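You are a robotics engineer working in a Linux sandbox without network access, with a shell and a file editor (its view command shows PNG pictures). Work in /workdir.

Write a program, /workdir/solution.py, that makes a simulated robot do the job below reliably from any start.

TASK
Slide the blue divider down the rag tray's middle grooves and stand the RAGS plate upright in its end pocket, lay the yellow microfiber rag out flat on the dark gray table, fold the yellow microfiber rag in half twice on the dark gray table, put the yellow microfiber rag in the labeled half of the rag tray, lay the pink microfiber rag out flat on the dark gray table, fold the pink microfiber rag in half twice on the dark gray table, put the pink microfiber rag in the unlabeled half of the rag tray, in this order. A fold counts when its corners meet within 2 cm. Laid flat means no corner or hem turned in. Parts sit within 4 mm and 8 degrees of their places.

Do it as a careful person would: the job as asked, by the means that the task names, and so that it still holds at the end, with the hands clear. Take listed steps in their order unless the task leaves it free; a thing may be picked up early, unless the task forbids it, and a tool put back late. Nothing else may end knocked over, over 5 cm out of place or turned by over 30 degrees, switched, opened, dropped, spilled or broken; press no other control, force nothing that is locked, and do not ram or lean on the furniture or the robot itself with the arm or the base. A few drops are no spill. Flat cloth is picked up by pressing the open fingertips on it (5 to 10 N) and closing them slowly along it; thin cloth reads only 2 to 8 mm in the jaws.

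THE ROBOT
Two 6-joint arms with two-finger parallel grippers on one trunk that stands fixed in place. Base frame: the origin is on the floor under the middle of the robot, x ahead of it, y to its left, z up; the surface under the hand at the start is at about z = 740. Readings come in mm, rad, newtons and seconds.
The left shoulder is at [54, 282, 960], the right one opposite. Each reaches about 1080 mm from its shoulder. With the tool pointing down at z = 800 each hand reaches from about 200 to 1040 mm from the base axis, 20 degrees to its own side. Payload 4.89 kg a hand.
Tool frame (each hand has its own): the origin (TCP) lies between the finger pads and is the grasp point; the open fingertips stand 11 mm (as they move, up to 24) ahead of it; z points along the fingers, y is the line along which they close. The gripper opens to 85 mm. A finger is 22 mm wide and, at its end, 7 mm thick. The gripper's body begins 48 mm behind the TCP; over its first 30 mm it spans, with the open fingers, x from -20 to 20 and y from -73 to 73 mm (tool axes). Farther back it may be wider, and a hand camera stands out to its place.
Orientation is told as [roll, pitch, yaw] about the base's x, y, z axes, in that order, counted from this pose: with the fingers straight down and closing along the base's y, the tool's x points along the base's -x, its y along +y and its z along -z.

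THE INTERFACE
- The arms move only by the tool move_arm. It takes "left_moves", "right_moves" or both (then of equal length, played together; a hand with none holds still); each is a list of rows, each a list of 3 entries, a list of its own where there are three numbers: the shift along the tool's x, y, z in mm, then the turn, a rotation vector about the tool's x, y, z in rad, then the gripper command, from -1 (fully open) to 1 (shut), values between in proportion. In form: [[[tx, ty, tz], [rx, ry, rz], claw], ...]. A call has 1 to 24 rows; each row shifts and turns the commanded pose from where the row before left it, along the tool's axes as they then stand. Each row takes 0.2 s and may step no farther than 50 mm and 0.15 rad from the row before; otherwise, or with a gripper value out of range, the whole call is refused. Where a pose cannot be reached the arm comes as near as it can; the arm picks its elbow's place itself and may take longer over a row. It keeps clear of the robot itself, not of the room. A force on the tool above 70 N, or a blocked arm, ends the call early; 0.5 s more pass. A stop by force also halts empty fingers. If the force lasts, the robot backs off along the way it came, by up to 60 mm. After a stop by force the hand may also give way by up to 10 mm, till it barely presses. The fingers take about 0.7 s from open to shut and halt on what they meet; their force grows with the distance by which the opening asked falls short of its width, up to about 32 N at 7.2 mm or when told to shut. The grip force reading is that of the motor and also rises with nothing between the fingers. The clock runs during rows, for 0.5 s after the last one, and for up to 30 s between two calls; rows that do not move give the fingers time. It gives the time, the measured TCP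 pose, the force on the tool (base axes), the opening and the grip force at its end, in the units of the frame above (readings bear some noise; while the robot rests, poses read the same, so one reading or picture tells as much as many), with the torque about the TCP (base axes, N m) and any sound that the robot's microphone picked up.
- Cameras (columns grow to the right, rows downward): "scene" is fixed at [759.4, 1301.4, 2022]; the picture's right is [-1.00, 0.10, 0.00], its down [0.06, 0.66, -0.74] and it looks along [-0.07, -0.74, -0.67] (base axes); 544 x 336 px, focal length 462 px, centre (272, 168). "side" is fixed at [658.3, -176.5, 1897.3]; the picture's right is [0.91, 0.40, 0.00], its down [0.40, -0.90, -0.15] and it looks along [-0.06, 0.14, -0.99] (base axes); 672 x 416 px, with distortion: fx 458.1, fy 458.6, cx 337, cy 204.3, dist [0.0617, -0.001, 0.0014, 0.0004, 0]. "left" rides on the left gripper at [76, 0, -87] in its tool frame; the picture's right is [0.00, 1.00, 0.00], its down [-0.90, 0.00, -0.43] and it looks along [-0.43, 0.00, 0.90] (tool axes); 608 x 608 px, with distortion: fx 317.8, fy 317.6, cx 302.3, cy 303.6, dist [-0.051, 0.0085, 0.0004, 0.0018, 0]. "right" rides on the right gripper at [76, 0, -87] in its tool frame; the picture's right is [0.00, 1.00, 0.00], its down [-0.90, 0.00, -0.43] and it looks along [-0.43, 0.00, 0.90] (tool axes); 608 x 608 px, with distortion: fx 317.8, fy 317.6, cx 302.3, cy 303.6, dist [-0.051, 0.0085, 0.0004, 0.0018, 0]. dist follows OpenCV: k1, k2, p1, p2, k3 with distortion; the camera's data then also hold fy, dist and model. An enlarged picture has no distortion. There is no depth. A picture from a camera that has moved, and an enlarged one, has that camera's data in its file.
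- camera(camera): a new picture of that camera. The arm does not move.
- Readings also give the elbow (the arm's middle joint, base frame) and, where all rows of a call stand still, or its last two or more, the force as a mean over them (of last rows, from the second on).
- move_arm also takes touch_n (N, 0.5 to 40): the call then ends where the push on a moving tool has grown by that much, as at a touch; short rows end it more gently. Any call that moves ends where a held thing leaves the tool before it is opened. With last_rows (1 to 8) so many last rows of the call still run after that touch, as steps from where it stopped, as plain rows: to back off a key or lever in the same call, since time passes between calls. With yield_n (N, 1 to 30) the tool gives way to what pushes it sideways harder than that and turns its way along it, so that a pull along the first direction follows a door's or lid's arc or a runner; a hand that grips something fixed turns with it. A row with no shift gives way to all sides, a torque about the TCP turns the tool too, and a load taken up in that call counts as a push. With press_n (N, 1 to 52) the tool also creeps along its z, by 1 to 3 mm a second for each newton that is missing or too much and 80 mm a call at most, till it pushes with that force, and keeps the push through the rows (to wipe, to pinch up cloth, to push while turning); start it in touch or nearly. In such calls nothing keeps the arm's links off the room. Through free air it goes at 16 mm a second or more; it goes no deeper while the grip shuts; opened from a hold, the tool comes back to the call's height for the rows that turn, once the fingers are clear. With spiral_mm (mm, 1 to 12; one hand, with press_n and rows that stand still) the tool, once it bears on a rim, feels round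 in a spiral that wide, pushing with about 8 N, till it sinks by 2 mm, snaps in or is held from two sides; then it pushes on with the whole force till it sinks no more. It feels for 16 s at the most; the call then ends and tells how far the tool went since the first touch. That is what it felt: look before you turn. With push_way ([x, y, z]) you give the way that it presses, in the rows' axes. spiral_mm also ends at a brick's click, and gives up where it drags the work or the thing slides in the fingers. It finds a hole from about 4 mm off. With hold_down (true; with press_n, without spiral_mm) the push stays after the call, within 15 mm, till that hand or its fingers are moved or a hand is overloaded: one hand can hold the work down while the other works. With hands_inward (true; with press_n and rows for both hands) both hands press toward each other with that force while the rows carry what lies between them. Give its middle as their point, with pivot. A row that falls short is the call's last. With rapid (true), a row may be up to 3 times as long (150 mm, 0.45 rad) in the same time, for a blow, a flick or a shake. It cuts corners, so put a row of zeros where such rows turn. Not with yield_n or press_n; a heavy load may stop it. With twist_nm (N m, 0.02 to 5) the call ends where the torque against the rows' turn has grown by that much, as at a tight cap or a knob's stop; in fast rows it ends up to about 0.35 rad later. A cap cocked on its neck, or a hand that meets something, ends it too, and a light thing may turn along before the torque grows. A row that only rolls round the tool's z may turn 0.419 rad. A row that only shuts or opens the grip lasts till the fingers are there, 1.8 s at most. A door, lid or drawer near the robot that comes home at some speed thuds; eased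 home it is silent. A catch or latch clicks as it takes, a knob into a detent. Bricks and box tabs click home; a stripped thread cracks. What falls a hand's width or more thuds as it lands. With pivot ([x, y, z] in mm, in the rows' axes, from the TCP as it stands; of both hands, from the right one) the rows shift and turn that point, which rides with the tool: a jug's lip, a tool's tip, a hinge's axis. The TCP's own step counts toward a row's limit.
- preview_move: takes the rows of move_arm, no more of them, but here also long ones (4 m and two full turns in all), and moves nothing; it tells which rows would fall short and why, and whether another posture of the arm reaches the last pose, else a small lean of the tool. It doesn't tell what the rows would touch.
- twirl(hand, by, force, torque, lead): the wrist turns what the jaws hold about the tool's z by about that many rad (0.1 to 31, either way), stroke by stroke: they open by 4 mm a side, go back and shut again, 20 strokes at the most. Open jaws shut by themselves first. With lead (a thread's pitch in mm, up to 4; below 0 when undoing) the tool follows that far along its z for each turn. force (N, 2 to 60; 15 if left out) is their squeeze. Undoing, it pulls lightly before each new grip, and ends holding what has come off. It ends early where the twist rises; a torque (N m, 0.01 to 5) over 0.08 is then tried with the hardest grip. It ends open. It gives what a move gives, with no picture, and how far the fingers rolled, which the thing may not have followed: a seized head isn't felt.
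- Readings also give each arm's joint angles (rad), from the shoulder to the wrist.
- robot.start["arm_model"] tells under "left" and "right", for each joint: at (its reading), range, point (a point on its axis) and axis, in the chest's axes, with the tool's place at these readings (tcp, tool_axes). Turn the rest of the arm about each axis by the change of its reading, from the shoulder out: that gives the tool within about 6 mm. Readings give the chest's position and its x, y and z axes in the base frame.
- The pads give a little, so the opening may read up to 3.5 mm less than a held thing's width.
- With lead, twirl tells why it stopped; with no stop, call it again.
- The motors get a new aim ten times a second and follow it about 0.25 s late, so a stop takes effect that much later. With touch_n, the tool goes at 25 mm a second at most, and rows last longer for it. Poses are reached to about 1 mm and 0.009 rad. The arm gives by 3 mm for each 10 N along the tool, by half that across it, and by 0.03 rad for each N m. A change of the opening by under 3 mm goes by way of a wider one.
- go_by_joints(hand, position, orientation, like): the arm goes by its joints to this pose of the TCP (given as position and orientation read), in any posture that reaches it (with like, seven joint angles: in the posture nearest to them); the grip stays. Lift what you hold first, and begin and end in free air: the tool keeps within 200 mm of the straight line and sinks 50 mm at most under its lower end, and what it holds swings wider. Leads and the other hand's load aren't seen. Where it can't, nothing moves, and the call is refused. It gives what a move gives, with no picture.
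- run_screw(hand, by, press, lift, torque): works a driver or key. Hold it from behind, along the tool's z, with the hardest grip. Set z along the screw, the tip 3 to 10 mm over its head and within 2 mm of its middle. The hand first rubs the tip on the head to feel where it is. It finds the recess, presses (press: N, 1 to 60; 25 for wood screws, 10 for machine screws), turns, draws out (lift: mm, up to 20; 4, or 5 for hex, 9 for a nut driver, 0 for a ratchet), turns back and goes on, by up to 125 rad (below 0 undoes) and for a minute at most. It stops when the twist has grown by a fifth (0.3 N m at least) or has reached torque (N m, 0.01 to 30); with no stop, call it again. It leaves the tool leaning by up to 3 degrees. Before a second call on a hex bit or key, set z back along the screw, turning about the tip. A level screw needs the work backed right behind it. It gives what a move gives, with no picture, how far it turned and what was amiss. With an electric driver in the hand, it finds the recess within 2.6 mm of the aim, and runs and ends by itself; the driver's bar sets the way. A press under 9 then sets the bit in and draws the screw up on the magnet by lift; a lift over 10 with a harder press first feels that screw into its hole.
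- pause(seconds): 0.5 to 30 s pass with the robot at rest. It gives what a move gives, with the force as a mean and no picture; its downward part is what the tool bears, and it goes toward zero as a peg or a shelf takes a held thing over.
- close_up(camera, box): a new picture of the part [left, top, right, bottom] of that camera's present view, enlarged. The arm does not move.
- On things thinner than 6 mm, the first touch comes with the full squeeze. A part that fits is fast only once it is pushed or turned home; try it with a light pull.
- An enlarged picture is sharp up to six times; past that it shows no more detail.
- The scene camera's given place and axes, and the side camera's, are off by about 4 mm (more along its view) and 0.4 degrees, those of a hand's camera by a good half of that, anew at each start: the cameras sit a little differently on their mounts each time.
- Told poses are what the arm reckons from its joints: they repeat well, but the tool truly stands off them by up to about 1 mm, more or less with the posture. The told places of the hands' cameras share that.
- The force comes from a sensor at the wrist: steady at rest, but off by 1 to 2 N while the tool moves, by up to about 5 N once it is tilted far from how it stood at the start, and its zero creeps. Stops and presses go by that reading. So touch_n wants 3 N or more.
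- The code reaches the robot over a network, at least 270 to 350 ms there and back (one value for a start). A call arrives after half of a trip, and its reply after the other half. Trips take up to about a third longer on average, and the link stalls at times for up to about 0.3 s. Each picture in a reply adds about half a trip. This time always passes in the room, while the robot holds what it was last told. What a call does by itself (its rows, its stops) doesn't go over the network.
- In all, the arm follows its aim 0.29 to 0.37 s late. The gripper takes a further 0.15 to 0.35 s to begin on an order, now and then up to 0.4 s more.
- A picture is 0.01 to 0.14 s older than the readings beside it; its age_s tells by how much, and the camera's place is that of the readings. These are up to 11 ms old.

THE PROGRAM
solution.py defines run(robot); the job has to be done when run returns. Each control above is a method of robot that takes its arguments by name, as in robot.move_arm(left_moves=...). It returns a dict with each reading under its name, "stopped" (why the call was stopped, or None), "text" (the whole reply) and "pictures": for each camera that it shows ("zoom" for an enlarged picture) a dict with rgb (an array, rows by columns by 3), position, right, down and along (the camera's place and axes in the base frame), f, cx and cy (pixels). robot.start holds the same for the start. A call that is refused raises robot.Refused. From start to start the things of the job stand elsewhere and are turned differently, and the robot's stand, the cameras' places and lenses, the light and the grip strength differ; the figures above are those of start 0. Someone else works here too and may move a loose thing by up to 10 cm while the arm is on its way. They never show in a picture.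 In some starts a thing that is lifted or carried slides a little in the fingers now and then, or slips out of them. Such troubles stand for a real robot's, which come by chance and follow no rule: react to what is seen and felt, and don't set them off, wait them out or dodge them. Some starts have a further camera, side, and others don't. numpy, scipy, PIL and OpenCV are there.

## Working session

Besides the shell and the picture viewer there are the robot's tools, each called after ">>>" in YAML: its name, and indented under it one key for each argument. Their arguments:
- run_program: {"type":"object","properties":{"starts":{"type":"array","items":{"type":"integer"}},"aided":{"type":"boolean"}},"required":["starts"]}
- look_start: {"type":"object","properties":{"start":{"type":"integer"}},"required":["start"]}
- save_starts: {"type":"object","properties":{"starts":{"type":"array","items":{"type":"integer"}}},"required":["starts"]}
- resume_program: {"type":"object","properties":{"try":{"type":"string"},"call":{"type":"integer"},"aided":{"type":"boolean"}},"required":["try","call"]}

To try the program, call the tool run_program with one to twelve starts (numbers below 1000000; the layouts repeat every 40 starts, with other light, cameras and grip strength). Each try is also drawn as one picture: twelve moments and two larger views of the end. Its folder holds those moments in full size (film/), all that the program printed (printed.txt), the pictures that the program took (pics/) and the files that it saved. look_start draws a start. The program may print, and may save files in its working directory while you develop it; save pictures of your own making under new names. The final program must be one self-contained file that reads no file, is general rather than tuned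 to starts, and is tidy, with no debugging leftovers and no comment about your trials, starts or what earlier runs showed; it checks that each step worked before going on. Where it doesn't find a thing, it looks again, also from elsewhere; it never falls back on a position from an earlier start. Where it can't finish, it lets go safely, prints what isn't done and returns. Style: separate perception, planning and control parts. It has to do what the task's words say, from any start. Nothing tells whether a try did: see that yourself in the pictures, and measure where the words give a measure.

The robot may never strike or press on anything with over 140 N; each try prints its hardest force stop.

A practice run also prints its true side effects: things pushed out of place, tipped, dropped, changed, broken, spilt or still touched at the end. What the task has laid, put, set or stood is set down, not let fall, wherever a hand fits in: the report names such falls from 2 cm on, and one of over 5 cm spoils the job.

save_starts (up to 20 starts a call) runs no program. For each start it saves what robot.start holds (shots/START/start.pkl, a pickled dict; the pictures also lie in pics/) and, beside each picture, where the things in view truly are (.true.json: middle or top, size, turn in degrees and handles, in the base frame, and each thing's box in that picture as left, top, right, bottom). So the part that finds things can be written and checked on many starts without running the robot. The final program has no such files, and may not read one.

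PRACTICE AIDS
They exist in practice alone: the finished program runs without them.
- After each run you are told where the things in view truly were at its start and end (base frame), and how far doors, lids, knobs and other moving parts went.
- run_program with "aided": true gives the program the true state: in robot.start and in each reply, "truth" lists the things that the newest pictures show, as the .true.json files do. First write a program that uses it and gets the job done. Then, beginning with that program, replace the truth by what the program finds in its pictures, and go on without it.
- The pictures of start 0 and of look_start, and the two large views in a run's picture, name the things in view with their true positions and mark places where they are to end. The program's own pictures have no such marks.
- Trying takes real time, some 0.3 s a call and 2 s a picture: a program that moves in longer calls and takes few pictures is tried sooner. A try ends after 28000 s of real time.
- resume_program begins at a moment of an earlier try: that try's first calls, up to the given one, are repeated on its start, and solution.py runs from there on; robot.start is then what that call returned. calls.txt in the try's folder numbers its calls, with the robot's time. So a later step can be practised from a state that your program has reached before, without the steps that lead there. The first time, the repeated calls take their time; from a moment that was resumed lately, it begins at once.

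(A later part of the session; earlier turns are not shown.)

```bash
cd /workdir && cat src/b3_blocks.py src/b4_slabs.py src/e2_scene.py
```

```text
# ---------------------------------------------------------------- perception: table, tray and holder

TABLE_SIZE = np.array([600.0, 1230.0])
TRAY_SIZE = np.array([384.0, 196.0, 48.5])
HOLDER_SIZE = np.array([210.0, 75.0, 28.0])
CAMERA_DOUBT = np.array([2.5, 2.5, 2.5, 0.005, 0.005, 0.005])


class Table(NamedTuple):
    front: float
    left: float
    half = TABLE_SIZE / 2

    @property
    def back(self):
        return self.front + TABLE_SIZE[0]

    @property
    def middle(self):
        return np.array([self.front, self.left]) + self.half * [1, -1]

    @property
    def wall(self):
        return Block(np.array([self.back + 110, self.middle[1]]), 0.0, np.array([200.0, 4000.0, 2000.0]))


def brightness(rgb):
    return rgb.astype(np.float32).mean(-1)


def darkness(rgb):
    return -brightness(rgb)


def light_strokes(rgb):
    """How much brighter thin lines are than what is round them, glare and all."""
    return cv2.morphologyEx(cv2.GaussianBlur(brightness(rgb), (0, 0), 0.6), cv2.MORPH_TOPHAT, np.ones((13, 13)))


def coldness(rgb):
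    return rgb[..., 2].astype(np.float32) - rgb[..., 0]


def tint(rgb):
    """How much bluer than red a colour is, in light and in shadow alike."""
    return 100 * coldness(rgb) / (rgb[..., 2].astype(np.float32) + rgb[..., 0] + 20)


def blueness(rgb):
    return 5 * np.clip(tint(rgb) - 18, 0, 14)


def woodiness(rgb):
    rags = cv2.dilate((colour_mask(rgb, "yellow") | colour_mask(rgb, "pink")).astype(np.uint8), np.ones((5, 5)))
    return np.clip(-coldness(rgb), 0, None) * (1 - rags)


def table_edge(picture, outward, span, along):
    """How far along `outward`, within the span, the colour changes most all along this stretch of the table's plane."""
    places = np.arange(*span, 0.5)
    points = at_height(np.outer(places, outward)[:, None] + np.outer(np.linspace(*along, 60), abs(across(outward))), TABLE_Z)
    colours = picture.colours(points, picture.rgb.astype(np.float32))
    change = ndimage.gaussian_filter1d(colours, 3, axis=0, order=1) / (ndimage.gaussian_filter1d(colours, 3, axis=0) + 10)
    shown = ndimage.minimum_filter1d(picture.shows(points), 25, axis=0)
    at, steepness = steepest_drops(norm(np.median(change * shown[..., None], axis=1))[None].cumsum(1) * -1, 0.5)
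    if steepness[0] < 0.02:
        raise Trouble("the table's edge is not in view")
    return span[0] + 0.5 * at[0]


def search_block(picture, feature, size, middle, half, beside=None):
    """Where a top of this size, off the block beside it, stands out most, and what share of its outline shows there."""
    grain = 3.0
    top = TopView(picture, middle, half, TABLE_Z + size[2], grain)
    free = beside is None or beside.distance(at_height(top.points, TABLE_Z)) > size[1] / 3
    image = cv2.GaussianBlur(feature(top.rgb), (0, 0), 1.0)
    slope = -np.stack(np.gradient(image), -1) * cv2.erode(top.shown.astype(np.uint8), np.ones((7, 7)))[..., None]
    slope = (slope / np.hypot(norm(slope), 6)[..., None]).astype(np.float32)
    radius = int(norm(size[:2]) / 2 / grain) + 2
    best = (-1.0, None)
    for angle in np.arange(0, np.pi, 2 * grain / size[0]):
        kernel = np.zeros((2 * radius + 1, 2 * radius + 1, 2), np.float32)
        corners = rectangle(np.zeros(2), angle, *size[:2]) / grain
        for a, b in zip(np.roll(corners, 1, 0), corners):
            rows, columns = np.round(radius - np.linspace(a, b, int(norm(b - a)))).astype(int).T
            kernel[rows, columns] = across(unit(b - a))
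        score = free * sum(cv2.filter2D(slope[..., i], -1, kernel[..., i], borderType=cv2.BORDER_CONSTANT) for i in (0, 1))
        at = np.unravel_index(score.argmax(), score.shape)
        if score[at] / norm(kernel).sum() > best[0]:
            best = score[at] / norm(kernel).sum(), Block(top.points[at], angle, size)
    return best[::-1]


class Edges(NamedTuple):
    """Pixels on the edges of a block's top, with the side (0 to 3, in quarter turns) that each belongs to."""
    picture: Picture
    pixels: np.ndarray
    sides: np.ndarray

    def offsets(self, block, fix=np.zeros(6)):
        """How far outside the block's outline these edges lie."""
        points = self.picture.corrected(fix).on_level(self.pixels, TABLE_Z + block.size[2]) - block.middle
        return (points * direction(block.angle + self.sides * np.pi / 2)).sum(-1) - block.size[self.sides % 2] / 2

    def confirm(self, block, tolerance, fix=np.zeros(6)):
        """Whether edges lie on the block's outline both along and across it."""
        agree = self.sides[abs(self.offsets(block, fix)) < tolerance]
        return min((agree % 2 == 0).sum(), (agree % 2 == 1).sum()) >= 12


def steepest_drops(profiles, smoothing):
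    """For each profile, where it falls most steeply, in steps, and how steeply."""
    drop = -ndimage.gaussian_filter1d(profiles, smoothing, axis=1, order=1, mode="nearest")
    at = drop[:, 1:-1].argmax(1) + 1
    before, peak, after = (drop[np.arange(len(at)), at + i] for i in (-1, 0, 1))
    inner = peak > np.maximum(drop[:, 0], drop[:, -1])
    return at + 0.5 * (after - before) / np.maximum(2 * peak - before - after, 1e-6) * inner, peak * inner


def find_edges(picture, feature, block, reach):
    """The top's edges within this reach of where they are expected, on the sides whose faces the camera can't see."""
    image, z = feature(picture.rgb), TABLE_Z + block.size[2]
    step = 0.4 * (picture.eye[2] - z) / picture.focal[0]
    offsets = np.arange(-reach, reach, step)
    shares = np.linspace(-1, 1, 50)
    pixels, sides = [np.zeros((0, 2))], [np.zeros(0, int)]
    for side in range(4):
        outward, half = direction(block.angle + side * np.pi / 2), block.size[side % 2] / 2
        if (picture.eye[:2] - block.middle) @ outward > half + 1:
            continue
        extent = block.size[1 - side % 2] / 2
        line = block.middle + outward * half + np.outer(shares * (extent - min(12, extent * 0.6)), across(outward))
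        points = at_height(line[:, None] + np.outer(offsets, outward), z)
        at, drop = steepest_drops(picture.colours(points, image), 2.0)
        good = picture.shows(points).all(1) & (drop > max(1.2, 0.3 * np.percentile(drop, 75)))
        if block.size is TRAY_SIZE and side % 2 == 0 and reach > 4:
            good &= abs(shares) > 0.48
        pixels.append(picture.pixels(at_height(line + np.outer(at * step - reach, outward), z))[good])
        sides.append(np.full(good.sum(), side))
    return Edges(picture, np.vstack(pixels), np.hstack(sides))


def fit_edges(views, block, doubt=CAMERA_DOUBT * 1e-3):
    """The block's place and the camera's fix, within its doubt, that suit the edges of all views best."""
    def placed(x):
        return Block(block.middle + x[:2], block.angle + x[2] / 100, block.size)

    def misfit(x):
        return np.hstack([*(edges.offsets(placed(x), x[3:] * doubt) for edges in views), 0.3 * x[3:], 0.01 * x[:3]])

    x = optimize.least_squares(misfit, np.zeros(9), loss="soft_l1", f_scale=0.25).x
    return placed(x), x[3:] * doubt


def measure_block(picture, feature, block, tolerance=1.5):
    """The block's exact place, from a rough one; None unless its edges show both along and across."""
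    for reach in (9, 9, 3):
        edges = find_edges(picture, feature, block, reach)
        block, _ = fit_edges([edges], block)
    return block if edges.confirm(block, tolerance) else None


def camera_fix(pictures, tray):
    """How the camera truly sits on the hand, from views of the tray all round; None if they don't agree."""
    fix = np.zeros(6)
    for reach in (22, 8, 3):
        views = [find_edges(picture.corrected(fix), brightness, tray, reach)._replace(picture=picture) for picture in pictures]
        tray, fix = fit_edges(views, tray, CAMERA_DOUBT)
    return (fix, tray) if all(edges.confirm(tray, 0.8, fix) for edges in views) else None


def pocket_contrast(picture, tray):
    """How much the pocket's frame stands out from the table at the end of the tray that its angle points to."""
    def level(spans):
        points = [[[u, v, 30] for span in spans for v in np.linspace(*span, 10)] for u in np.arange(199, 201.6, 0.5)]
        return np.median(brightness(picture.colours(tray.world(points))), axis=1) + 5

    return np.log(level([(-34, 34)]) / level([(-62, -48), (48, 62)])).max()


def divider_contrast(picture, holder):
    """How much bluer than the rest it is where the divider would stand in the holder."""
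    points = [[[u, v, 62] for u in (-80, -70, -60, -50, 50, 60, 70, 80)] for v in np.arange(-30, -14, 0.5)]
    return np.median(coldness(picture.colours(holder.world(points))), axis=1).max()


# ---------------------------------------------------------------- perception: the flat parts

PART_HEIGHT = 58.0
CAMERA_AHEAD = 76.0
LETTERING = """
...+..+..........++..........+####+......+#####+..
#########+......####.......+########....#########.
####++####......####+.....+###+.+####..+###...###.
##+.....##+....+#####.....###.....###..+##+....++.
##+.....###....##+.##....+##+..........+###+......
##+....+##+....##..##+...###............######+...
##########....+##..+##...###....#####....+#######.
#########.....###++###...+##....#####+......+####+
###..+##+.....########+..+##+.....+##+.........###
##+...+##....+#########...###......##+.+##.....###
##+....###...##+.....##+..+###+.++###+.+###+++###+
##+.....##+..##......###...#########+...#########.
+#......+#+..#+......+#+.....#####+......++####+..
"""


class Face(NamedTuple):
    """What tells a part's face: a pattern in this feature, with a pixel for each mm, so far above its middle."""
    pattern: np.ndarray
    feature: Callable
    above: float


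BLUE_FACE = Face(np.pad(np.ones((58, 188), np.float32), 10), blueness, 0.0)
LETTERED_FACE = Face(np.pad(np.float32([[".+#".index(c) for c in row] for row in LETTERING.split()]), 5), light_strokes, 10.0)


class Part(NamedTuple):
    """A flat part: where it stands in the holder, where it goes along the tray, and how deep it is gripped.

    `feature` tells it from the tray; its tint, of `least_tint` or more, tells it from the holder."""
    name: str
    length: float
    thickness: float
    in_holder: float
    in_tray: float
    seat_top: float
    grip: float
    feature: Callable
    least_tint: float
    face: Face

    def upright(self, middle, angle, top):
        return Block(middle[:2], angle, np.array([self.length, self.thickness, top]))

    def standing(self, holder):
        return self.upright(holder.world([0, self.in_holder, 0]), holder.angle, 64.0)

    def seated(self, tray):
        return self.upright(tray.world([self.in_tray, 0, 0]), tray.angle - np.pi / 2, self.seat_top)


DIVIDER = Part("divider", 188.0, 4.0, -22.0, 0.0, 61.0, 28.0, coldness, 20.0, BLUE_FACE)
PLATE = Part("plate", 70.0, 5.0, 22.0, 195.2, 69.0, 23.0, darkness, -14.0, LETTERED_FACE)


def measure_standing(picture, part, expected):
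    """The upright part's exact place, against the holder's wood; None if it isn't there."""
    block = measure_block(picture, tint, expected)
    top = block and block.world([[[along * part.length, 0, block.size[2]] for along in np.linspace(-0.4, 0.4, 20)]])
    return block if block and np.median(tint(picture.colours(top))) > part.least_tint else None


def offset_in_hand(picture, part, pose):
    """How far along the tool's x an upright part sits off the fingers, by its end against the tray's floor."""
    top = tip_reach(part.thickness) - part.grip
    offsets, depth = np.arange(-15, 15, 0.2), top if part.length / 2 > CAMERA_AHEAD else top + PART_HEIGHT
    points = np.array([[[part.length / 2 + x, y, depth] for x in offsets] for y in (-0.7, 0, 0.7)])
    profile = picture.colours(pose.point + points @ pose.axes.T, part.feature(picture.rgb)).mean(0)
    return offsets[0] + 0.2 * steepest_drops(profile[None], 2.0)[0][0]


class Slab(NamedTuple):
    """A flat part in any position: the middle of the face that shows, and the ways along it, up it and out of it."""
    middle: np.ndarray
    axes: np.ndarray

    @classmethod
    def level(cls, middle, height, angle):
        return cls(at_height(middle, TABLE_Z + height), turn(UP * angle).T)

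    @property
    def angle(self):
        return heading(self.axes[0])

    def world(self, points):
        return self.middle + np.asarray(points, float) @ self.axes[:2]

    def moved(self, shift, rotation=np.zeros(3)):
        return Slab(self.middle + shift, turn(rotation).T @ self.axes)

    def corners(self, part):
        return self.world(rectangle(np.zeros(2), 0, part.length, PART_HEIGHT))


def plane_grid(size, grain):
    """Points of a plane in rows and columns as in a picture, about its origin."""
    rows, columns = np.indices(size) - (np.array(size)[:, None, None] - 1) / 2
    return np.stack([columns, -rows], -1) * grain


def fit_pattern(pictures, face, slab):
    """How well the face's pattern suits the pictures at best near this slab, and where."""
    grid, images = plane_grid(face.pattern.shape, 1.0), [face.feature(picture.rgb) for picture in pictures]

    def standard(patch, blur):
        patch = cv2.GaussianBlur(patch, (0, 0), blur)
        return ((patch - patch.mean()) / np.hypot(patch.std(), 1e-3)).ravel() / np.sqrt(2 * patch.size)

    def misfit(x, wanted, blur):
        points = slab.moved(x[:3], x[3:] / 50).world(grid)
        patches = [ndimage.map_coordinates(image, picture.pixels(points).T[::-1], float, order=1).T
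                   for picture, image in zip(pictures, images)]
        return np.hstack([standard(patch, blur) - wanted for patch in patches])

    x = np.zeros(6)
    for blur in (2.5, 0.8):
        fit = optimize.least_squares(misfit, x, args=(standard(face.pattern, blur), blur), max_nfev=15)
        x = fit.x
    return 1 - 2 * fit.cost / len(pictures), slab.moved(x[:3], x[3:] / 50)


def match_level(picture, face, middle, half, height):
    """The level slab at this height, within this distance of the middle, that looks most like the face's pattern."""
    grain, image, matches = 1.5, face.feature(picture.rgb), []
    pattern = cv2.resize(face.pattern, None, fx=1 / grain, fy=1 / grain, interpolation=cv2.INTER_AREA)
    grid = plane_grid([int(2 * half / grain)] * 2, grain)
    dither = np.float32(6 * (-1) ** np.indices(grid.shape[:2]).sum(0))
    for angle in np.arange(0, 2 * np.pi, 0.12):
        level = Slab.level(middle, height, angle)
        score = cv2.matchTemplate(picture.colours(level.world(grid), image) + dither, pattern, cv2.TM_CCOEFF_NORMED)
        at = np.array(np.unravel_index(score.argmax(), score.shape)) + np.array(pattern.shape) // 2
        matches.append((score.max(), level._replace(middle=level.world(grid[tuple(at)]))))
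    return max(matches, key=lambda match: match[0])[1]


def search_slab(pictures, face, middle, half):
    """How well the face is seen at best within this distance of the middle, and the slab that it belongs to."""
    first = pictures[0]
    guesses = [level.moved(0, np.array([tilt, 0, 0]))
               for level in (match_level(first, face, middle, half, height) for height in (6, 33))
               for tilt in (0, 0.8, -0.8, 1.5, -1.5)]
    score, slab = max((fit_pattern([first], face, guess) for guess in guesses
                       if guess.axes[2] @ (first.eye - guess.middle) > 0), key=lambda fit: fit[0])
    score, slab = fit_pattern(pictures, face, slab)
    slab = slab.moved(-slab.axes[1] * face.above)
    return score, slab if slab.axes[2] @ (first.eye - slab.middle) > 0 else slab.moved(0, np.array([0, np.pi, 0]))


# ---------------------------------------------------------------- control: looking round

def retried(step, times=3):
    """Runs step(attempt) till it ends without trouble."""
    for attempt in range(times):
        try:
            return step(attempt)
        except Trouble as trouble:
            dev.note('RETRY', step.__name__, trouble); dev.result('RETRY', step.__name__, trouble)  #dev
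            if attempt == times - 1:
                raise


class Scene:
    """Finds the things on the table with the hands' cameras and keeps where they were last seen."""

    def __init__(self, arms):
        self.arms = arms
        self.table = self.tray = self.holder = None
        self.spot = self.fold_y = None
        self.dragged = {"holder": np.zeros(2), "tray": np.zeros(2)}

    @property
    def blocks(self):
        return [self.tray, self.holder, self.table.wall]

    def half_middle(self, labeled):
        return self.tray.world([95 if labeled else -95, 0, 0])[:2]

    def survey(self, attempt):
        """Finds the table, the tray and the holder, and how the cameras truly sit on the hands."""
        arms = self.arms
        arms.go(WIDE_VIEWS[attempt])
        wide = {h: arms.look(h) for h in HANDS}
        front = table_edge(wide["right"], AHEAD, (280, 700), (-300, 0))
        self.table = Table(front, table_edge(wide["left"], LEFT, (400, 850), (front + 20, front + 260)))
        self.tray = self.search_tray([wide["right"]])
        self.calibrate_on_tray()
        self.calibrate_on_edge()
        self.holder = self.search_holder([wide["right"], wide["left"]])

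    def pictures(self):
        return (self.arms.look_from(hand, pose) for hand, pose in lookouts(self.table))

    def search(self, feature, size, least, see, taken=(), beside=None):
        """Searches the table for a block till see(block) finds it there from close by."""
        for picture in itertools.chain(taken, self.pictures()):
            block, score = search_block(picture, feature, size, self.table.middle, self.table.half, beside)
            dev.note('search', size, block.middle, round(score, 2))  #dev
            block = see(block) if score > least else None
            if block:
                return block
        raise Trouble("a thing is not to be found on the table")

    def search_tray(self, taken=()):
        return self.search(brightness, TRAY_SIZE, 0.5, self.see_tray, taken)

    def search_holder(self, taken=()):
        return self.search(woodiness, HOLDER_SIZE, 0.28, self.see_holder, taken, self.tray)

    def see_tray(self, tray):
        picture = self.arms.look_from("right", overhead("right", tray.world([0, 0, 0]), 290, crosswise(tray)))
        found, score = search_block(picture, brightness, TRAY_SIZE, tray.middle, 320)
        return measure_block(picture, brightness, found.facing(tray.angle), 3.5) if score > 0.4 else None

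    def see_holder(self, holder):
        """The holder, with the divider at its back. Once the divider is out, it is taken to face as before."""
        for _ in range(3):
            picture = self.arms.look_from("right", overhead("right", holder.world([0, 0, 0]), 190, crosswise(holder)))
            before = holder
            holder, score = search_block(picture, woodiness, HOLDER_SIZE, holder.middle, 240, self.tray)
            dev.keep('holder'); dev.note('holder', holder.middle, round(np.degrees(holder.angle), 1), round(score, 2), divider_contrast(picture, holder), divider_contrast(picture, holder.reversed()))  #dev
            if score > 0.38 and norm(holder.middle - before.middle) < 30:
                if self.holder:
                    return holder.facing(self.holder.angle)
                holder = max(holder, holder.reversed(), key=lambda block: divider_contrast(picture, block))
                return holder if divider_contrast(picture, holder) > 20 else None
        return None

    def find_tray(self):
        tray = self.see_tray(self.tray) or self.search_tray()
        self.tray = tray.facing(self.tray.angle)
        return self.tray

    def find_holder(self):
        self.holder = self.see_holder(self.holder) or self.search_holder()
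        return self.holder

    def drag(self, name, by):
        """Drags the tray or the holder over the table and keeps count of how far it has come."""
        find = self.find_tray if name == "tray" else self.find_holder
        block = find()
        self.arms.rub({"right": shift_path(block, block.shifted(by))}, 60, 12)
        self.dragged[name] = self.dragged[name] + find().middle - block.middle

    def put_back(self, _attempt):
        """Takes what has been drawn nearer back to where it stood."""
        for name in self.dragged:
            if norm(self.dragged[name]) > 25:
                self.drag(name, -self.dragged[name])
                dev.result('back', name, self.dragged[name])  #dev
            if norm(self.dragged[name]) > 25:
                raise Trouble(f"the {name} is not back in its place")

    def calibrate_on_tray(self):
        """Views of the tray from opposite sides tell the right camera's fix and the end that has the pocket."""
        arms, tray = self.arms, self.tray
        arms.fixes["right"] = np.zeros(6)
        views = ((0, 200, 0), (135, 260, 0), (-135, 260, np.pi), (0, 200, np.pi))
        pictures = [arms.look_from("right", overhead("right", tray.world([along, 0, 0]), distance, crosswise(tray) + flip))
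                    for along, distance, flip in views]
        found = camera_fix(pictures, tray)
        if found is None:
            raise Trouble("the views of the tray disagree")
        fix, tray = found
        dev.note('fix', fix[:3], np.degrees(fix[3:]) * 10)  #dev
        arms.fixes["right"] = fix
        ends = [(pocket_contrast(picture.corrected(fix), block), block)
                for picture, block in zip(pictures[1:], (tray, tray.reversed()))]
        dev.note('pocket', [round(float(e[0]), 2) for e in ends])  #dev
        self.tray = max(ends, key=lambda end: end[0])[1]

    def calibrate_on_edge(self):
        """The right camera measures the table's front edge, and the left one is set to see it there too."""
        arms, front = self.arms, self.table.front
        arms.fixes["left"] = np.zeros(6)
        arms.go({h: viewpoint(h, at_height([front + 100, y], TABLE_Z), distance)
                 for h, y, distance in (("left", 200, 305), ("right", -90, 200))})
        pictures = {h: arms.look(h) for h in HANDS}
        edges = {h: table_edge(pictures[h], AHEAD, (front - 25, front + 25), (-60, 140)) for h in HANDS}
        arms.fixes["left"][:3] = pictures["left"].axes[:, 0] * (edges["right"] - edges["left"])
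        self.table = self.table._replace(front=edges["right"])
        dev.note('edge', round(front, 1), {h: round(e, 1) for h, e in edges.items()}, round(self.table.left))  #dev

    def choose_work_places(self):
        self.spot, self.fold_y = work_places(self.table, self.blocks)

    def find_rag(self, colour):
        """The rag's outline, wherever it lies on the table."""
        for hand, pose in sorted(lookouts(self.table), key=lambda lookout: lookout[0]):
            outline = rag_outline(self.arms.look_from(hand, pose), colour, self.table.middle, self.table.half + 30, 2.0)
            if outline is not None:
                return outline
        raise Trouble(f"the {colour} rag is not on the table")

    def find_part(self, part, near):
        """The part as a slab, if its face shows anywhere on the table, else None. The search begins near this place."""
        def on_table(slab):
            return (abs(slab.middle - at_height(self.table.middle, TABLE_Z + 40)) < [*self.table.half, 55]).all()

        first = self.arms.look_from("right", overhead("right", at_height(near, TABLE_Z), 280, 0.0))
        for picture in itertools.chain([first], self.pictures()):
            score, seen = search_slab([picture], part.face, picture.on_level(picture.size * [0.5, 0.38], TABLE_Z), 380)
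            dev.keep('search_' + part.name); dev.note('slab', round(score, 2), seen.middle, seen.axes[:, 2] * 10)  #dev
            if score > 0.78 and on_table(seen):
                near_by = [self.arms.look_from("right", pose) for pose in facing_views(part, seen)]
                score, seen = search_slab(near_by, part.face, seen.middle, 50 + part.length)
                dev.keep('close_' + part.name); dev.note('slab', round(score, 2), seen.middle, seen.axes[:, 2] * 10)  #dev
                if score > 0.86 and on_table(seen):
                    return seen
        return None
```

```bash
cd /workdir && cat src/e1_arms.py src/f0_part_ctl.py src/g_job.py
```

```text
# ---------------------------------------------------------------- control: the arms

def each(things, pick):
    return {h: pick(thing) for h, thing in things.items()}


class Arms:
    """Plays paths of poses on the robot and keeps its newest readings."""

    def __init__(self, robot):
        self.robot = robot
        self.reading = robot.start
        self.fixes = {h: np.zeros(6) for h in HANDS}
        self.loaded = set()
        self.asked = {h: 0.0 if self.width(h) < 12 else min(85.0, self.width(h)) for h in HANDS}

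    def width(self, hand):
        return self.reading[hand + "_gripper_width"]

    def force(self, hand):
        return np.array(self.reading[hand + "_ft_force"])

    def pose(self, hand):
        axes = Rotation.from_euler("xyz", self.reading[hand + "_orientation"]).as_matrix() @ TOOL_DOWN
        point = np.array(self.reading[hand + "_position"], float)
        return unwound(hand, Pose(point, *yaw_and_lean(axes), self.asked[hand]))

    def aim(self, hand):
        """The commanded pose: the measured one, less what the arm gives to a load."""
        pose, force = self.pose(hand), self.force(hand)
        if norm(force) < 4:
            return pose
        return pose.but(point=pose.point - pose.axes @ ([0.15, 0.15, 0.3] * (force @ pose.axes)))

    def aims(self):
        return {h: self.aim(h) for h in HANDS}

    @staticmethod
    def _rows(hands, poses):
        return {h + "_moves": [
            [((b[h].point - a[h].point) @ a[h].axes).tolist(),
             Rotation.from_matrix(a[h].axes.T @ b[h].axes).as_rotvec().tolist(),
             float(np.clip(1 - b[h].opening / 42.5, -1, 1))] for a, b in zip(poses, poses[1:])] for h in hands}

    def move(self, paths, speed=220, **options):
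        """Plays the paths. Returns None if they were played to their ends, else what ended them."""
        rapid = {"rapid": True} if speed > 240 else {}
        starts = self.aims()
        poses = [starts, *steps(starts, paths, speed / 5, 0.33 if rapid else 0.135)]
        for first in range(0, len(poses) - 1, 24):
            part = poses[first:first + 25]
            self.reading = self.robot.move_arm(**self._rows(paths, part), **rapid, **options)
            why = self.reading["stopped"] or "".join(re.findall(r".*out of reach.*", self.reading["text"]))
            row = re.search(r"row (\d+)", why)
            last = part[min(int(row[1]), len(part) - 1)] if row else part[-1]
            self.asked.update({h: last[h].opening for h in paths})
            dev.moved(self, paths, len(part) - 1, why, options)  #dev
            if why:
                return why
        return None

    def look(self, hand, box=None):
        if box is None:
            data = self.robot.camera(camera=hand)["pictures"][hand]
        else:
            data = self.robot.close_up(camera=hand, box=[int(round(b)) for b in box])["pictures"]["zoom"]
        return Picture(data).corrected(self.fixes.get(hand, np.zeros(6)))

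    def must(self, paths, **options):
        why = self.move(paths, **options)
        if why:
            raise Trouble(why)

    def rise(self, hands, by):
        """Lifts empty hands off what they touch."""
        goals = {h: [self.aim(h).raised(by)] for h in hands}
        if "left the tool" in (self.move(goals) or ""):
            self.move(goals)

    def go(self, goals, still=()):
        """Takes the hands to their goals through free air. One with no goal goes to rest, unless it is to be still."""
        starts = self.aims()
        goals = {h: goals.get(h) or rest_pose(h, goals.values()) for h in HANDS if h not in still}
        goals.update({h: goals[h].but(opening=self.asked[h]) for h in self.loaded})
        for paths in ways_through_air(starts, goals):
            if passable(starts, paths):
                return self.must(paths, speed=220 if self.loaded else 420)
        raise Trouble("no clear way for the arms")

    def look_from(self, hand, pose):
        self.go({hand: pose})
        return self.look(hand)

    def drag(self, paths, speed, force=6):
        """Sets fingertips on a thing and moves it along with them."""
        self.go({h: aloft(h, path[0].raised(70), TABLE_Z) for h, path in paths.items()})
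        self.must(each(paths, lambda p: p[:1]))
        self.must(each(paths, lambda p: [p[0].but(rows=5)]), press_n=force)
        sunk = {h: self.aim(h).point[2] - path[0].point[2] for h, path in paths.items()}
        self.move({h: [pose.raised(sunk[h]) for pose in path[1:]] for h, path in paths.items()}, speed, press_n=force)

    def rub(self, paths, speed=130, force=6):
        """Drags a thing and lifts the fingertips off it."""
        self.drag(paths, speed, force)
        self.rise(paths, 70)


# ---------------------------------------------------------------- control: the flat parts

CARRY_Z = 885.0
NUDGES = ((0, 0), (0, 0), (0, 0), (0, 0.7), (0, -0.7), (0.8, 0), (-0.8, 0))


class PartWork:
    """The right hand's work of taking a part from the holder to its place on the tray."""

    def __init__(self, arms, scene, part):
        self.arms, self.scene, self.part = arms, scene, part
        self.flip = self.offset = 0.0

    def draw_nearer(self):
        """Shifts the tray and the holder, if the upright hand doesn't reach the part's places in them."""
        scene, part = self.scene, self.part
        for _ in range(4):
            tray, holder = scene.tray, scene.holder
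            for_tray = reach_shift(grip_pose(part, part.seated(tray)).raised(50), tray, [holder], scene.table)
            for_holder = reach_shift(grip_pose(part, part.standing(holder)).raised(30), holder, [tray], scene.table)
            dev.note('nearer', for_tray, for_holder)  #dev
            if for_tray is not None:
                scene.drag("tray", for_tray)
            elif for_holder is not None:
                scene.drag("holder", for_holder)
            else:
                return
        raise Trouble("the tray or the holder stays out of reach")

    def holds(self):
        return "right" in self.arms.loaded and self.arms.width("right") > 1

    def holds_by_top(self):
        return self.holds() and abs(self.arms.width("right") - self.part.thickness) < 2.5

    def grip(self, path, middle):
        """Follows the path with open fingers over the top edge of the part whose middle is here, and lifts it."""
        arms, grip = self.arms, path[-1].but(opening=0.0)
        arms.go({"right": path[0]})
        arms.must({"right": path[1:]}, touch_n=8)
        arms.must({"right": [grip.but(opening=min(10, path[-1].opening)), grip.but(rows=2)]})
        arms.loaded.add("right")
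        if not self.holds_by_top():
            self.let_go()
            raise Trouble(f"the fingers miss the {self.part.name}")
        self.offset = (middle[:2] - arms.pose("right").point[:2]) @ grip.axes[:2, 0]
        arms.look("right"); dev.keep('gripped'); dev.note('offset', round(self.offset, 2))  #dev
        arms.must({"right": [grip.raised(28).but(rows=4), aloft("right", grip, CARRY_Z)]}, speed=150)

    def take_from_holder(self):
        scene, part = self.scene, self.part
        for _ in range(3):
            self.draw_nearer()
            expected = part.standing(scene.holder)
            yaw = expected.angle + plan_flips(part, expected, part.seated(scene.tray))[0]
            over = expected.world([0, 0, expected.size[2]]) - at_height(direction(yaw) * (part.length - 70) / 2, 0)
            standing = measure_standing(self.arms.look_from("right", overhead("right", over, 110, yaw)), part, expected)
            dev.keep('see_' + part.name); dev.note('standing', standing and (standing.middle, round(np.degrees(standing.angle), 2), standing.middle - expected.middle))  #dev
            if standing:
                flip, self.flip = plan_flips(part, standing, part.seated(scene.tray))
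                grip = grip_pose(part, standing, flip).but(opening=26, rows=8)
                return self.grip([aloft("right", grip, grip.point[2] + part.grip + 12), grip], standing.middle)
            scene.find_holder()
        raise Trouble(f"the {part.name} is not in its holder")

    def take_fallen(self, near):
        """Takes the part from wherever it has got to. False if its face isn't seen."""
        scene, part = self.scene, self.part
        other = DIVIDER.seated(scene.tray) if part is PLATE else PLATE.standing(scene.holder)
        blocks = [*tray_walls(scene.tray), scene.holder, other, scene.table.wall]
        self.flip = plan_flips(part, part.seated(scene.tray), part.seated(scene.tray))[1]
        for _ in range(4):
            slab = scene.find_part(part, near)
            if slab is None:
                return False
            if part is DIVIDER:
                slab = top_first(slab, scene.holder)
            path = plan_righting(part, slab, blocks)
            if path:
                self.grip(path, slab.middle)
                return True
            pinch = plan_pinch(part, slab, blocks)
            if pinch:
                self.take_lying(slab, pinch)
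                return True
            self.arms.rub({"right": plan_freeing(part, slab, blocks, scene.table)}, 40, 5)
            near = slab.middle
        raise Trouble(f"the fallen {part.name} can't be freed")

    def pinch_up(self, slab, pinch):
        """Lifts a lying part by its long edges, with a light squeeze from which it doesn't spring."""
        arms = self.arms
        arms.go({"right": pinch.pose(slab, -60)})
        arms.must({"right": [pinch.pose(slab, -14)]})
        arms.move({"right": [pinch.pose(slab, 9, rows=10)]}, touch_n=4)
        depth = (slab.middle - arms.pose("right").tips) @ slab.axes[2]
        shut = pinch.pose(slab, depth, PART_HEIGHT).but(opening=PART_HEIGHT - 3)
        arms.must({"right": [shut.but(rows=6), shut.but(rows=3)]})
        dev.result('pinch', round(depth, 1), (slab.axes[:, 2] * 10).round(), arms.width("right"), arms.reading['right_grasp_force'])  #dev
        arms.loaded.add("right")
        arms.must({"right": [shut.raised(15).but(rows=3), aloft("right", shut, CARRY_Z)]}, speed=120)
        return shut.opening

    def take_lying(self, slab, pinch):
        """Lays the part with its top edge out over the table's edge, and grips it by that."""
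        arms, scene, part = self.arms, self.scene, self.part
        rags = [hull(scene.find_rag(colour)) for colour in ("yellow", "pink")]
        goal, path = plan_edge_grip(part, pinch, scene.table.front, scene.blocks, rags)
        laid = pinch.pose(goal, part.thickness, PART_HEIGHT).but(opening=self.pinch_up(slab, pinch))
        arms.go({"right": aloft("right", laid, CARRY_Z, AHEAD * 90)})
        if abs(arms.width("right") - PART_HEIGHT) > 1.7:
            arms.loaded.clear()
            raise Trouble(f"the {part.name} has slipped out of the fingers")
        arms.must({"right": [laid.raised(60)]}, speed=120)
        self.lower(laid.raised(15), laid.raised(-4))
        self.let_go()
        arms.go({"right": path[0]})
        arms.look("right"); dev.keep('edge_' + part.name)  #dev
        arms.move({"right": path[1:]}, speed=120)
        arms.loaded.add("right")
        arms.look("right"); dev.keep('edged_' + part.name)  #dev
        arms.must({"right": [aloft("right", path[-1].raised(20), 0, AHEAD * 60),
                             aloft("right", path[-1].but(lean=UPRIGHT), CARRY_Z, AHEAD * 100)]}, speed=120)
        self.offset = 0.0

    def lower(self, start, goal):
        """Lowers the part slowly till it touches. Returns by how much it stays above the goal."""
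        self.arms.must({"right": [start]})
        self.arms.move({"right": [goal.but(rows=int(norm(goal.point - start.point) / 1.8))]}, touch_n=3.5)
        if not self.holds():
            raise Trouble(f"the {self.part.name} has slipped out of the fingers")
        now = self.arms.pose("right"); dev.note('  ended', ((now.point - goal.point) @ goal.axes * 10).round(), round(wrap(now.yaw - goal.yaw) * 1e3), now.lean * 1e3, self.arms.reading['right_moment'])  #dev
        return self.arms.pose("right").point[2] - goal.point[2]

    def insert(self, seat):
        """Lowers the part into its place. False if it catches on the way."""
        start = seat.raised(64 + PART_HEIGHT - self.part.seat_top)
        if self.part is PLATE:
            over, dipped, righting = corner_first(seat)
            if self.lower(over, dipped) > 2:
                return False
            self.arms.must({"right": righting})
            self.arms.look("right"); dev.keep('righted'); dev.result('righted', self.arms.force("right"))  #dev
            start = righting[-1].but()
        for _ in range(3):
            short = self.lower(start, seat.raised(-6)) - 6
            dev.result(self.part.name, 'short', round(short, 1))  #dev
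            if short < 16:
                return True
            path = feeling_path(seat.raised(short))
            self.arms.must({"right": path})
            dev.result('felt', self.arms.force("right"))  #dev
            start = path[-1].but()
        return False

    def let_go(self):
        """The fingers first open by so little that the part settles between them."""
        pose, width = self.arms.aim("right"), max(self.arms.width("right"), self.part.thickness)
        self.arms.loaded.clear()
        loose = pose.but(opening=width + 3.5)
        self.arms.move({"right": [loose, loose.but(rows=5), pose.but(opening=width + 19, rows=4)]})
        self.arms.rise(["right"], 50)

    def lower_into_tray(self):
        """Lowers the part onto the tray's floor. Returns the pose in which the hand grips a part that stands there."""
        part, tray = self.part, self.scene.tray
        standing = part.upright(tray.world([0 if part is DIVIDER else 95, 0, 0]), tray.angle, 3 + PART_HEIGHT)
        pose = grip_pose(part, standing, plan_flips(part, standing, standing)[0])
        self.arms.go({"right": aloft("right", pose, CARRY_Z)})
        self.lower(pose.raised(36), pose.raised(-36))
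        return pose

    def grip_anew(self):
        """Lets the part stand on the tray's floor between loosened fingers, till they have it square by its middle."""
        arms, part = self.arms, self.part
        for _ in range(3):
            grip = self.lower_into_tray()
            grip = grip.but(point=grip.point + grip.axes[:, 0] * self.offset)
            loose = arms.aim("right").but(opening=part.thickness + 3.5)
            arms.move({"right": [loose, loose.but(rows=5)]})
            arms.move({"right": [grip.but(opening=loose.opening, rows=5), grip.but(rows=4)]})
            arms.must({"right": [grip.raised(30).but(rows=4)]})
            if not self.holds_by_top():
                raise Trouble(f"the {part.name} has slipped out of the fingers")
            self.offset = offset_in_hand(arms.look("right"), part, arms.pose("right"))
            dev.keep('anew_' + part.name); dev.result('anew', round(self.offset, 1), dev.in_hand(arms, part))  #dev
            if abs(self.offset) < 3:
                return

    def aim(self):
        """Holds the part over its place and measures the tray. Returns the pose in which the part is seated."""
        arms, scene, part = self.arms, self.scene, self.part
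        for _ in range(4):
            seated = part.seated(scene.tray)
            inward = -direction(scene.tray.angle) * (0 if part is DIVIDER else 18)
            picture = arms.look_from("right", aloft("right", grip_pose(part, seated, self.flip), CARRY_Z, inward))
            tray = measure_block(picture, brightness, scene.tray)
            dev.keep('hover'); dev.note('tray', tray and (tray.middle - scene.tray.middle, round(np.degrees(tray.angle - scene.tray.angle), 2)))  #dev
            if tray and norm(part.seated(tray).middle - seated.middle) < 6:
                scene.tray = tray
                seat = grip_pose(part, part.seated(tray), self.flip)
                return seat.but(point=seat.point - seat.axes[:, 0] * self.offset)
            scene.find_tray()
        raise Trouble("the tray can't be measured")

    def is_seated(self):
        """Seen from the side, against the tray's white floor, the top edge tells both place and height."""
        scene, part = self.scene, self.part
        seated = part.seated(scene.tray)
        views = [viewpoint("right", seated.world([0, 0, seated.size[2]]), 110, scene.tray.angle + np.pi + slew)
                 for slew in (0, 0.3, -0.3)]
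        picture = self.arms.look_from("right", max(views, key=lambda pose: within_reach("right", pose)))
        scene.tray = measure_block(picture, brightness, scene.tray) or scene.tray
        seated = part.seated(scene.tray)
        seen = measure_block(picture, part.feature, seated)
        dev.keep('seated'); dev.result(part.name, 'seen', seen and (turned(seen.middle - seated.middle, -seated.angle), round(np.degrees(seen.angle - seated.angle), 1)))  #dev
        return (seen is not None and (abs(turned(seen.middle - seated.middle, -seated.angle)) < [8, 2.5]).all()
                and abs(seen.angle - seated.angle) < 0.05)

    def put_down(self):
        """Leaves in the tray what the hand may still hold."""
        if self.holds():
            self.lower_into_tray()
            self.let_go()
        self.arms.loaded.clear()

    def take_again(self):
        """After trouble, gets a true hold of the part, wherever it is. False if it sits in its place after all."""
        near = self.arms.pose("right").point
        if not self.holds_by_top():
            self.put_down()
        self.scene.find_tray()
        if not self.holds():
            if self.is_seated():
                return False
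            if not self.take_fallen(near):
                self.take_from_holder()
        self.grip_anew()
        return True

    def install(self, attempt):
        arms, part = self.arms, self.part
        if not attempt:
            self.take_from_holder()
            dev.mishap(self)  #dev
        elif not self.take_again():
            return
        seat = self.aim()
        if not self.insert(seat.but(point=seat.point + seat.axes[:, :2] @ NUDGES[attempt])):
            arms.look("right"); dev.keep('stuck')  #dev
            arms.must({"right": [aloft("right", seat, CARRY_Z)]}, speed=100)
            raise Trouble(f"the {part.name} catches on an edge")
        self.let_go()
        if not self.is_seated():
            raise Trouble(f"the {part.name} doesn't sit in its place")

    def fit(self):
        try:
            retried(self.install, len(NUDGES))
        finally:
            self.put_down()


# ---------------------------------------------------------------- the job

def prepare_for_rags(arms, scene):
    scene.choose_work_places()
    retried(ClothWork(arms, scene, "pink").park)


def run(robot):
    robot = dev.Spy(robot)  #dev
    arms = Arms(robot)
    scene = Scene(arms)
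    todo = [
        ("find the tray and the holder", lambda: retried(scene.survey)),
        ("slide the divider down the tray's grooves", PartWork(arms, scene, DIVIDER).fit),
        ("stand the plate in the tray's pocket", PartWork(arms, scene, PLATE).fit),
        ("put back what was drawn nearer", lambda: retried(scene.put_back)),
        ("make room on the table", lambda: prepare_for_rags(arms, scene)),
        ("flatten, fold and stow the yellow rag", lambda: ClothWork(arms, scene, "yellow").put_away(labeled=True)),
        ("flatten, fold and stow the pink rag", lambda: ClothWork(arms, scene, "pink").put_away(labeled=False)),
    ]
    try:
        while todo:
            todo[0][1]()
            todo.pop(0)
        print("The job is done.")
    except (Trouble, robot.Refused) as trouble:
        dev.result('TROUBLE', trouble); dev.note('TROUBLE', trouble)  #dev
        print(f"Stopped: {trouble}.\nNot done: " + "; ".join(name for name, _ in todo) + ".")
    try:
        retried(lambda _: arms.go({}), 2)
    except (Trouble, robot.Refused) as trouble:
        print(f"The hands are not back at rest: {trouble}.")
    dev.result('end', arms.reading['clock'])  #dev
```

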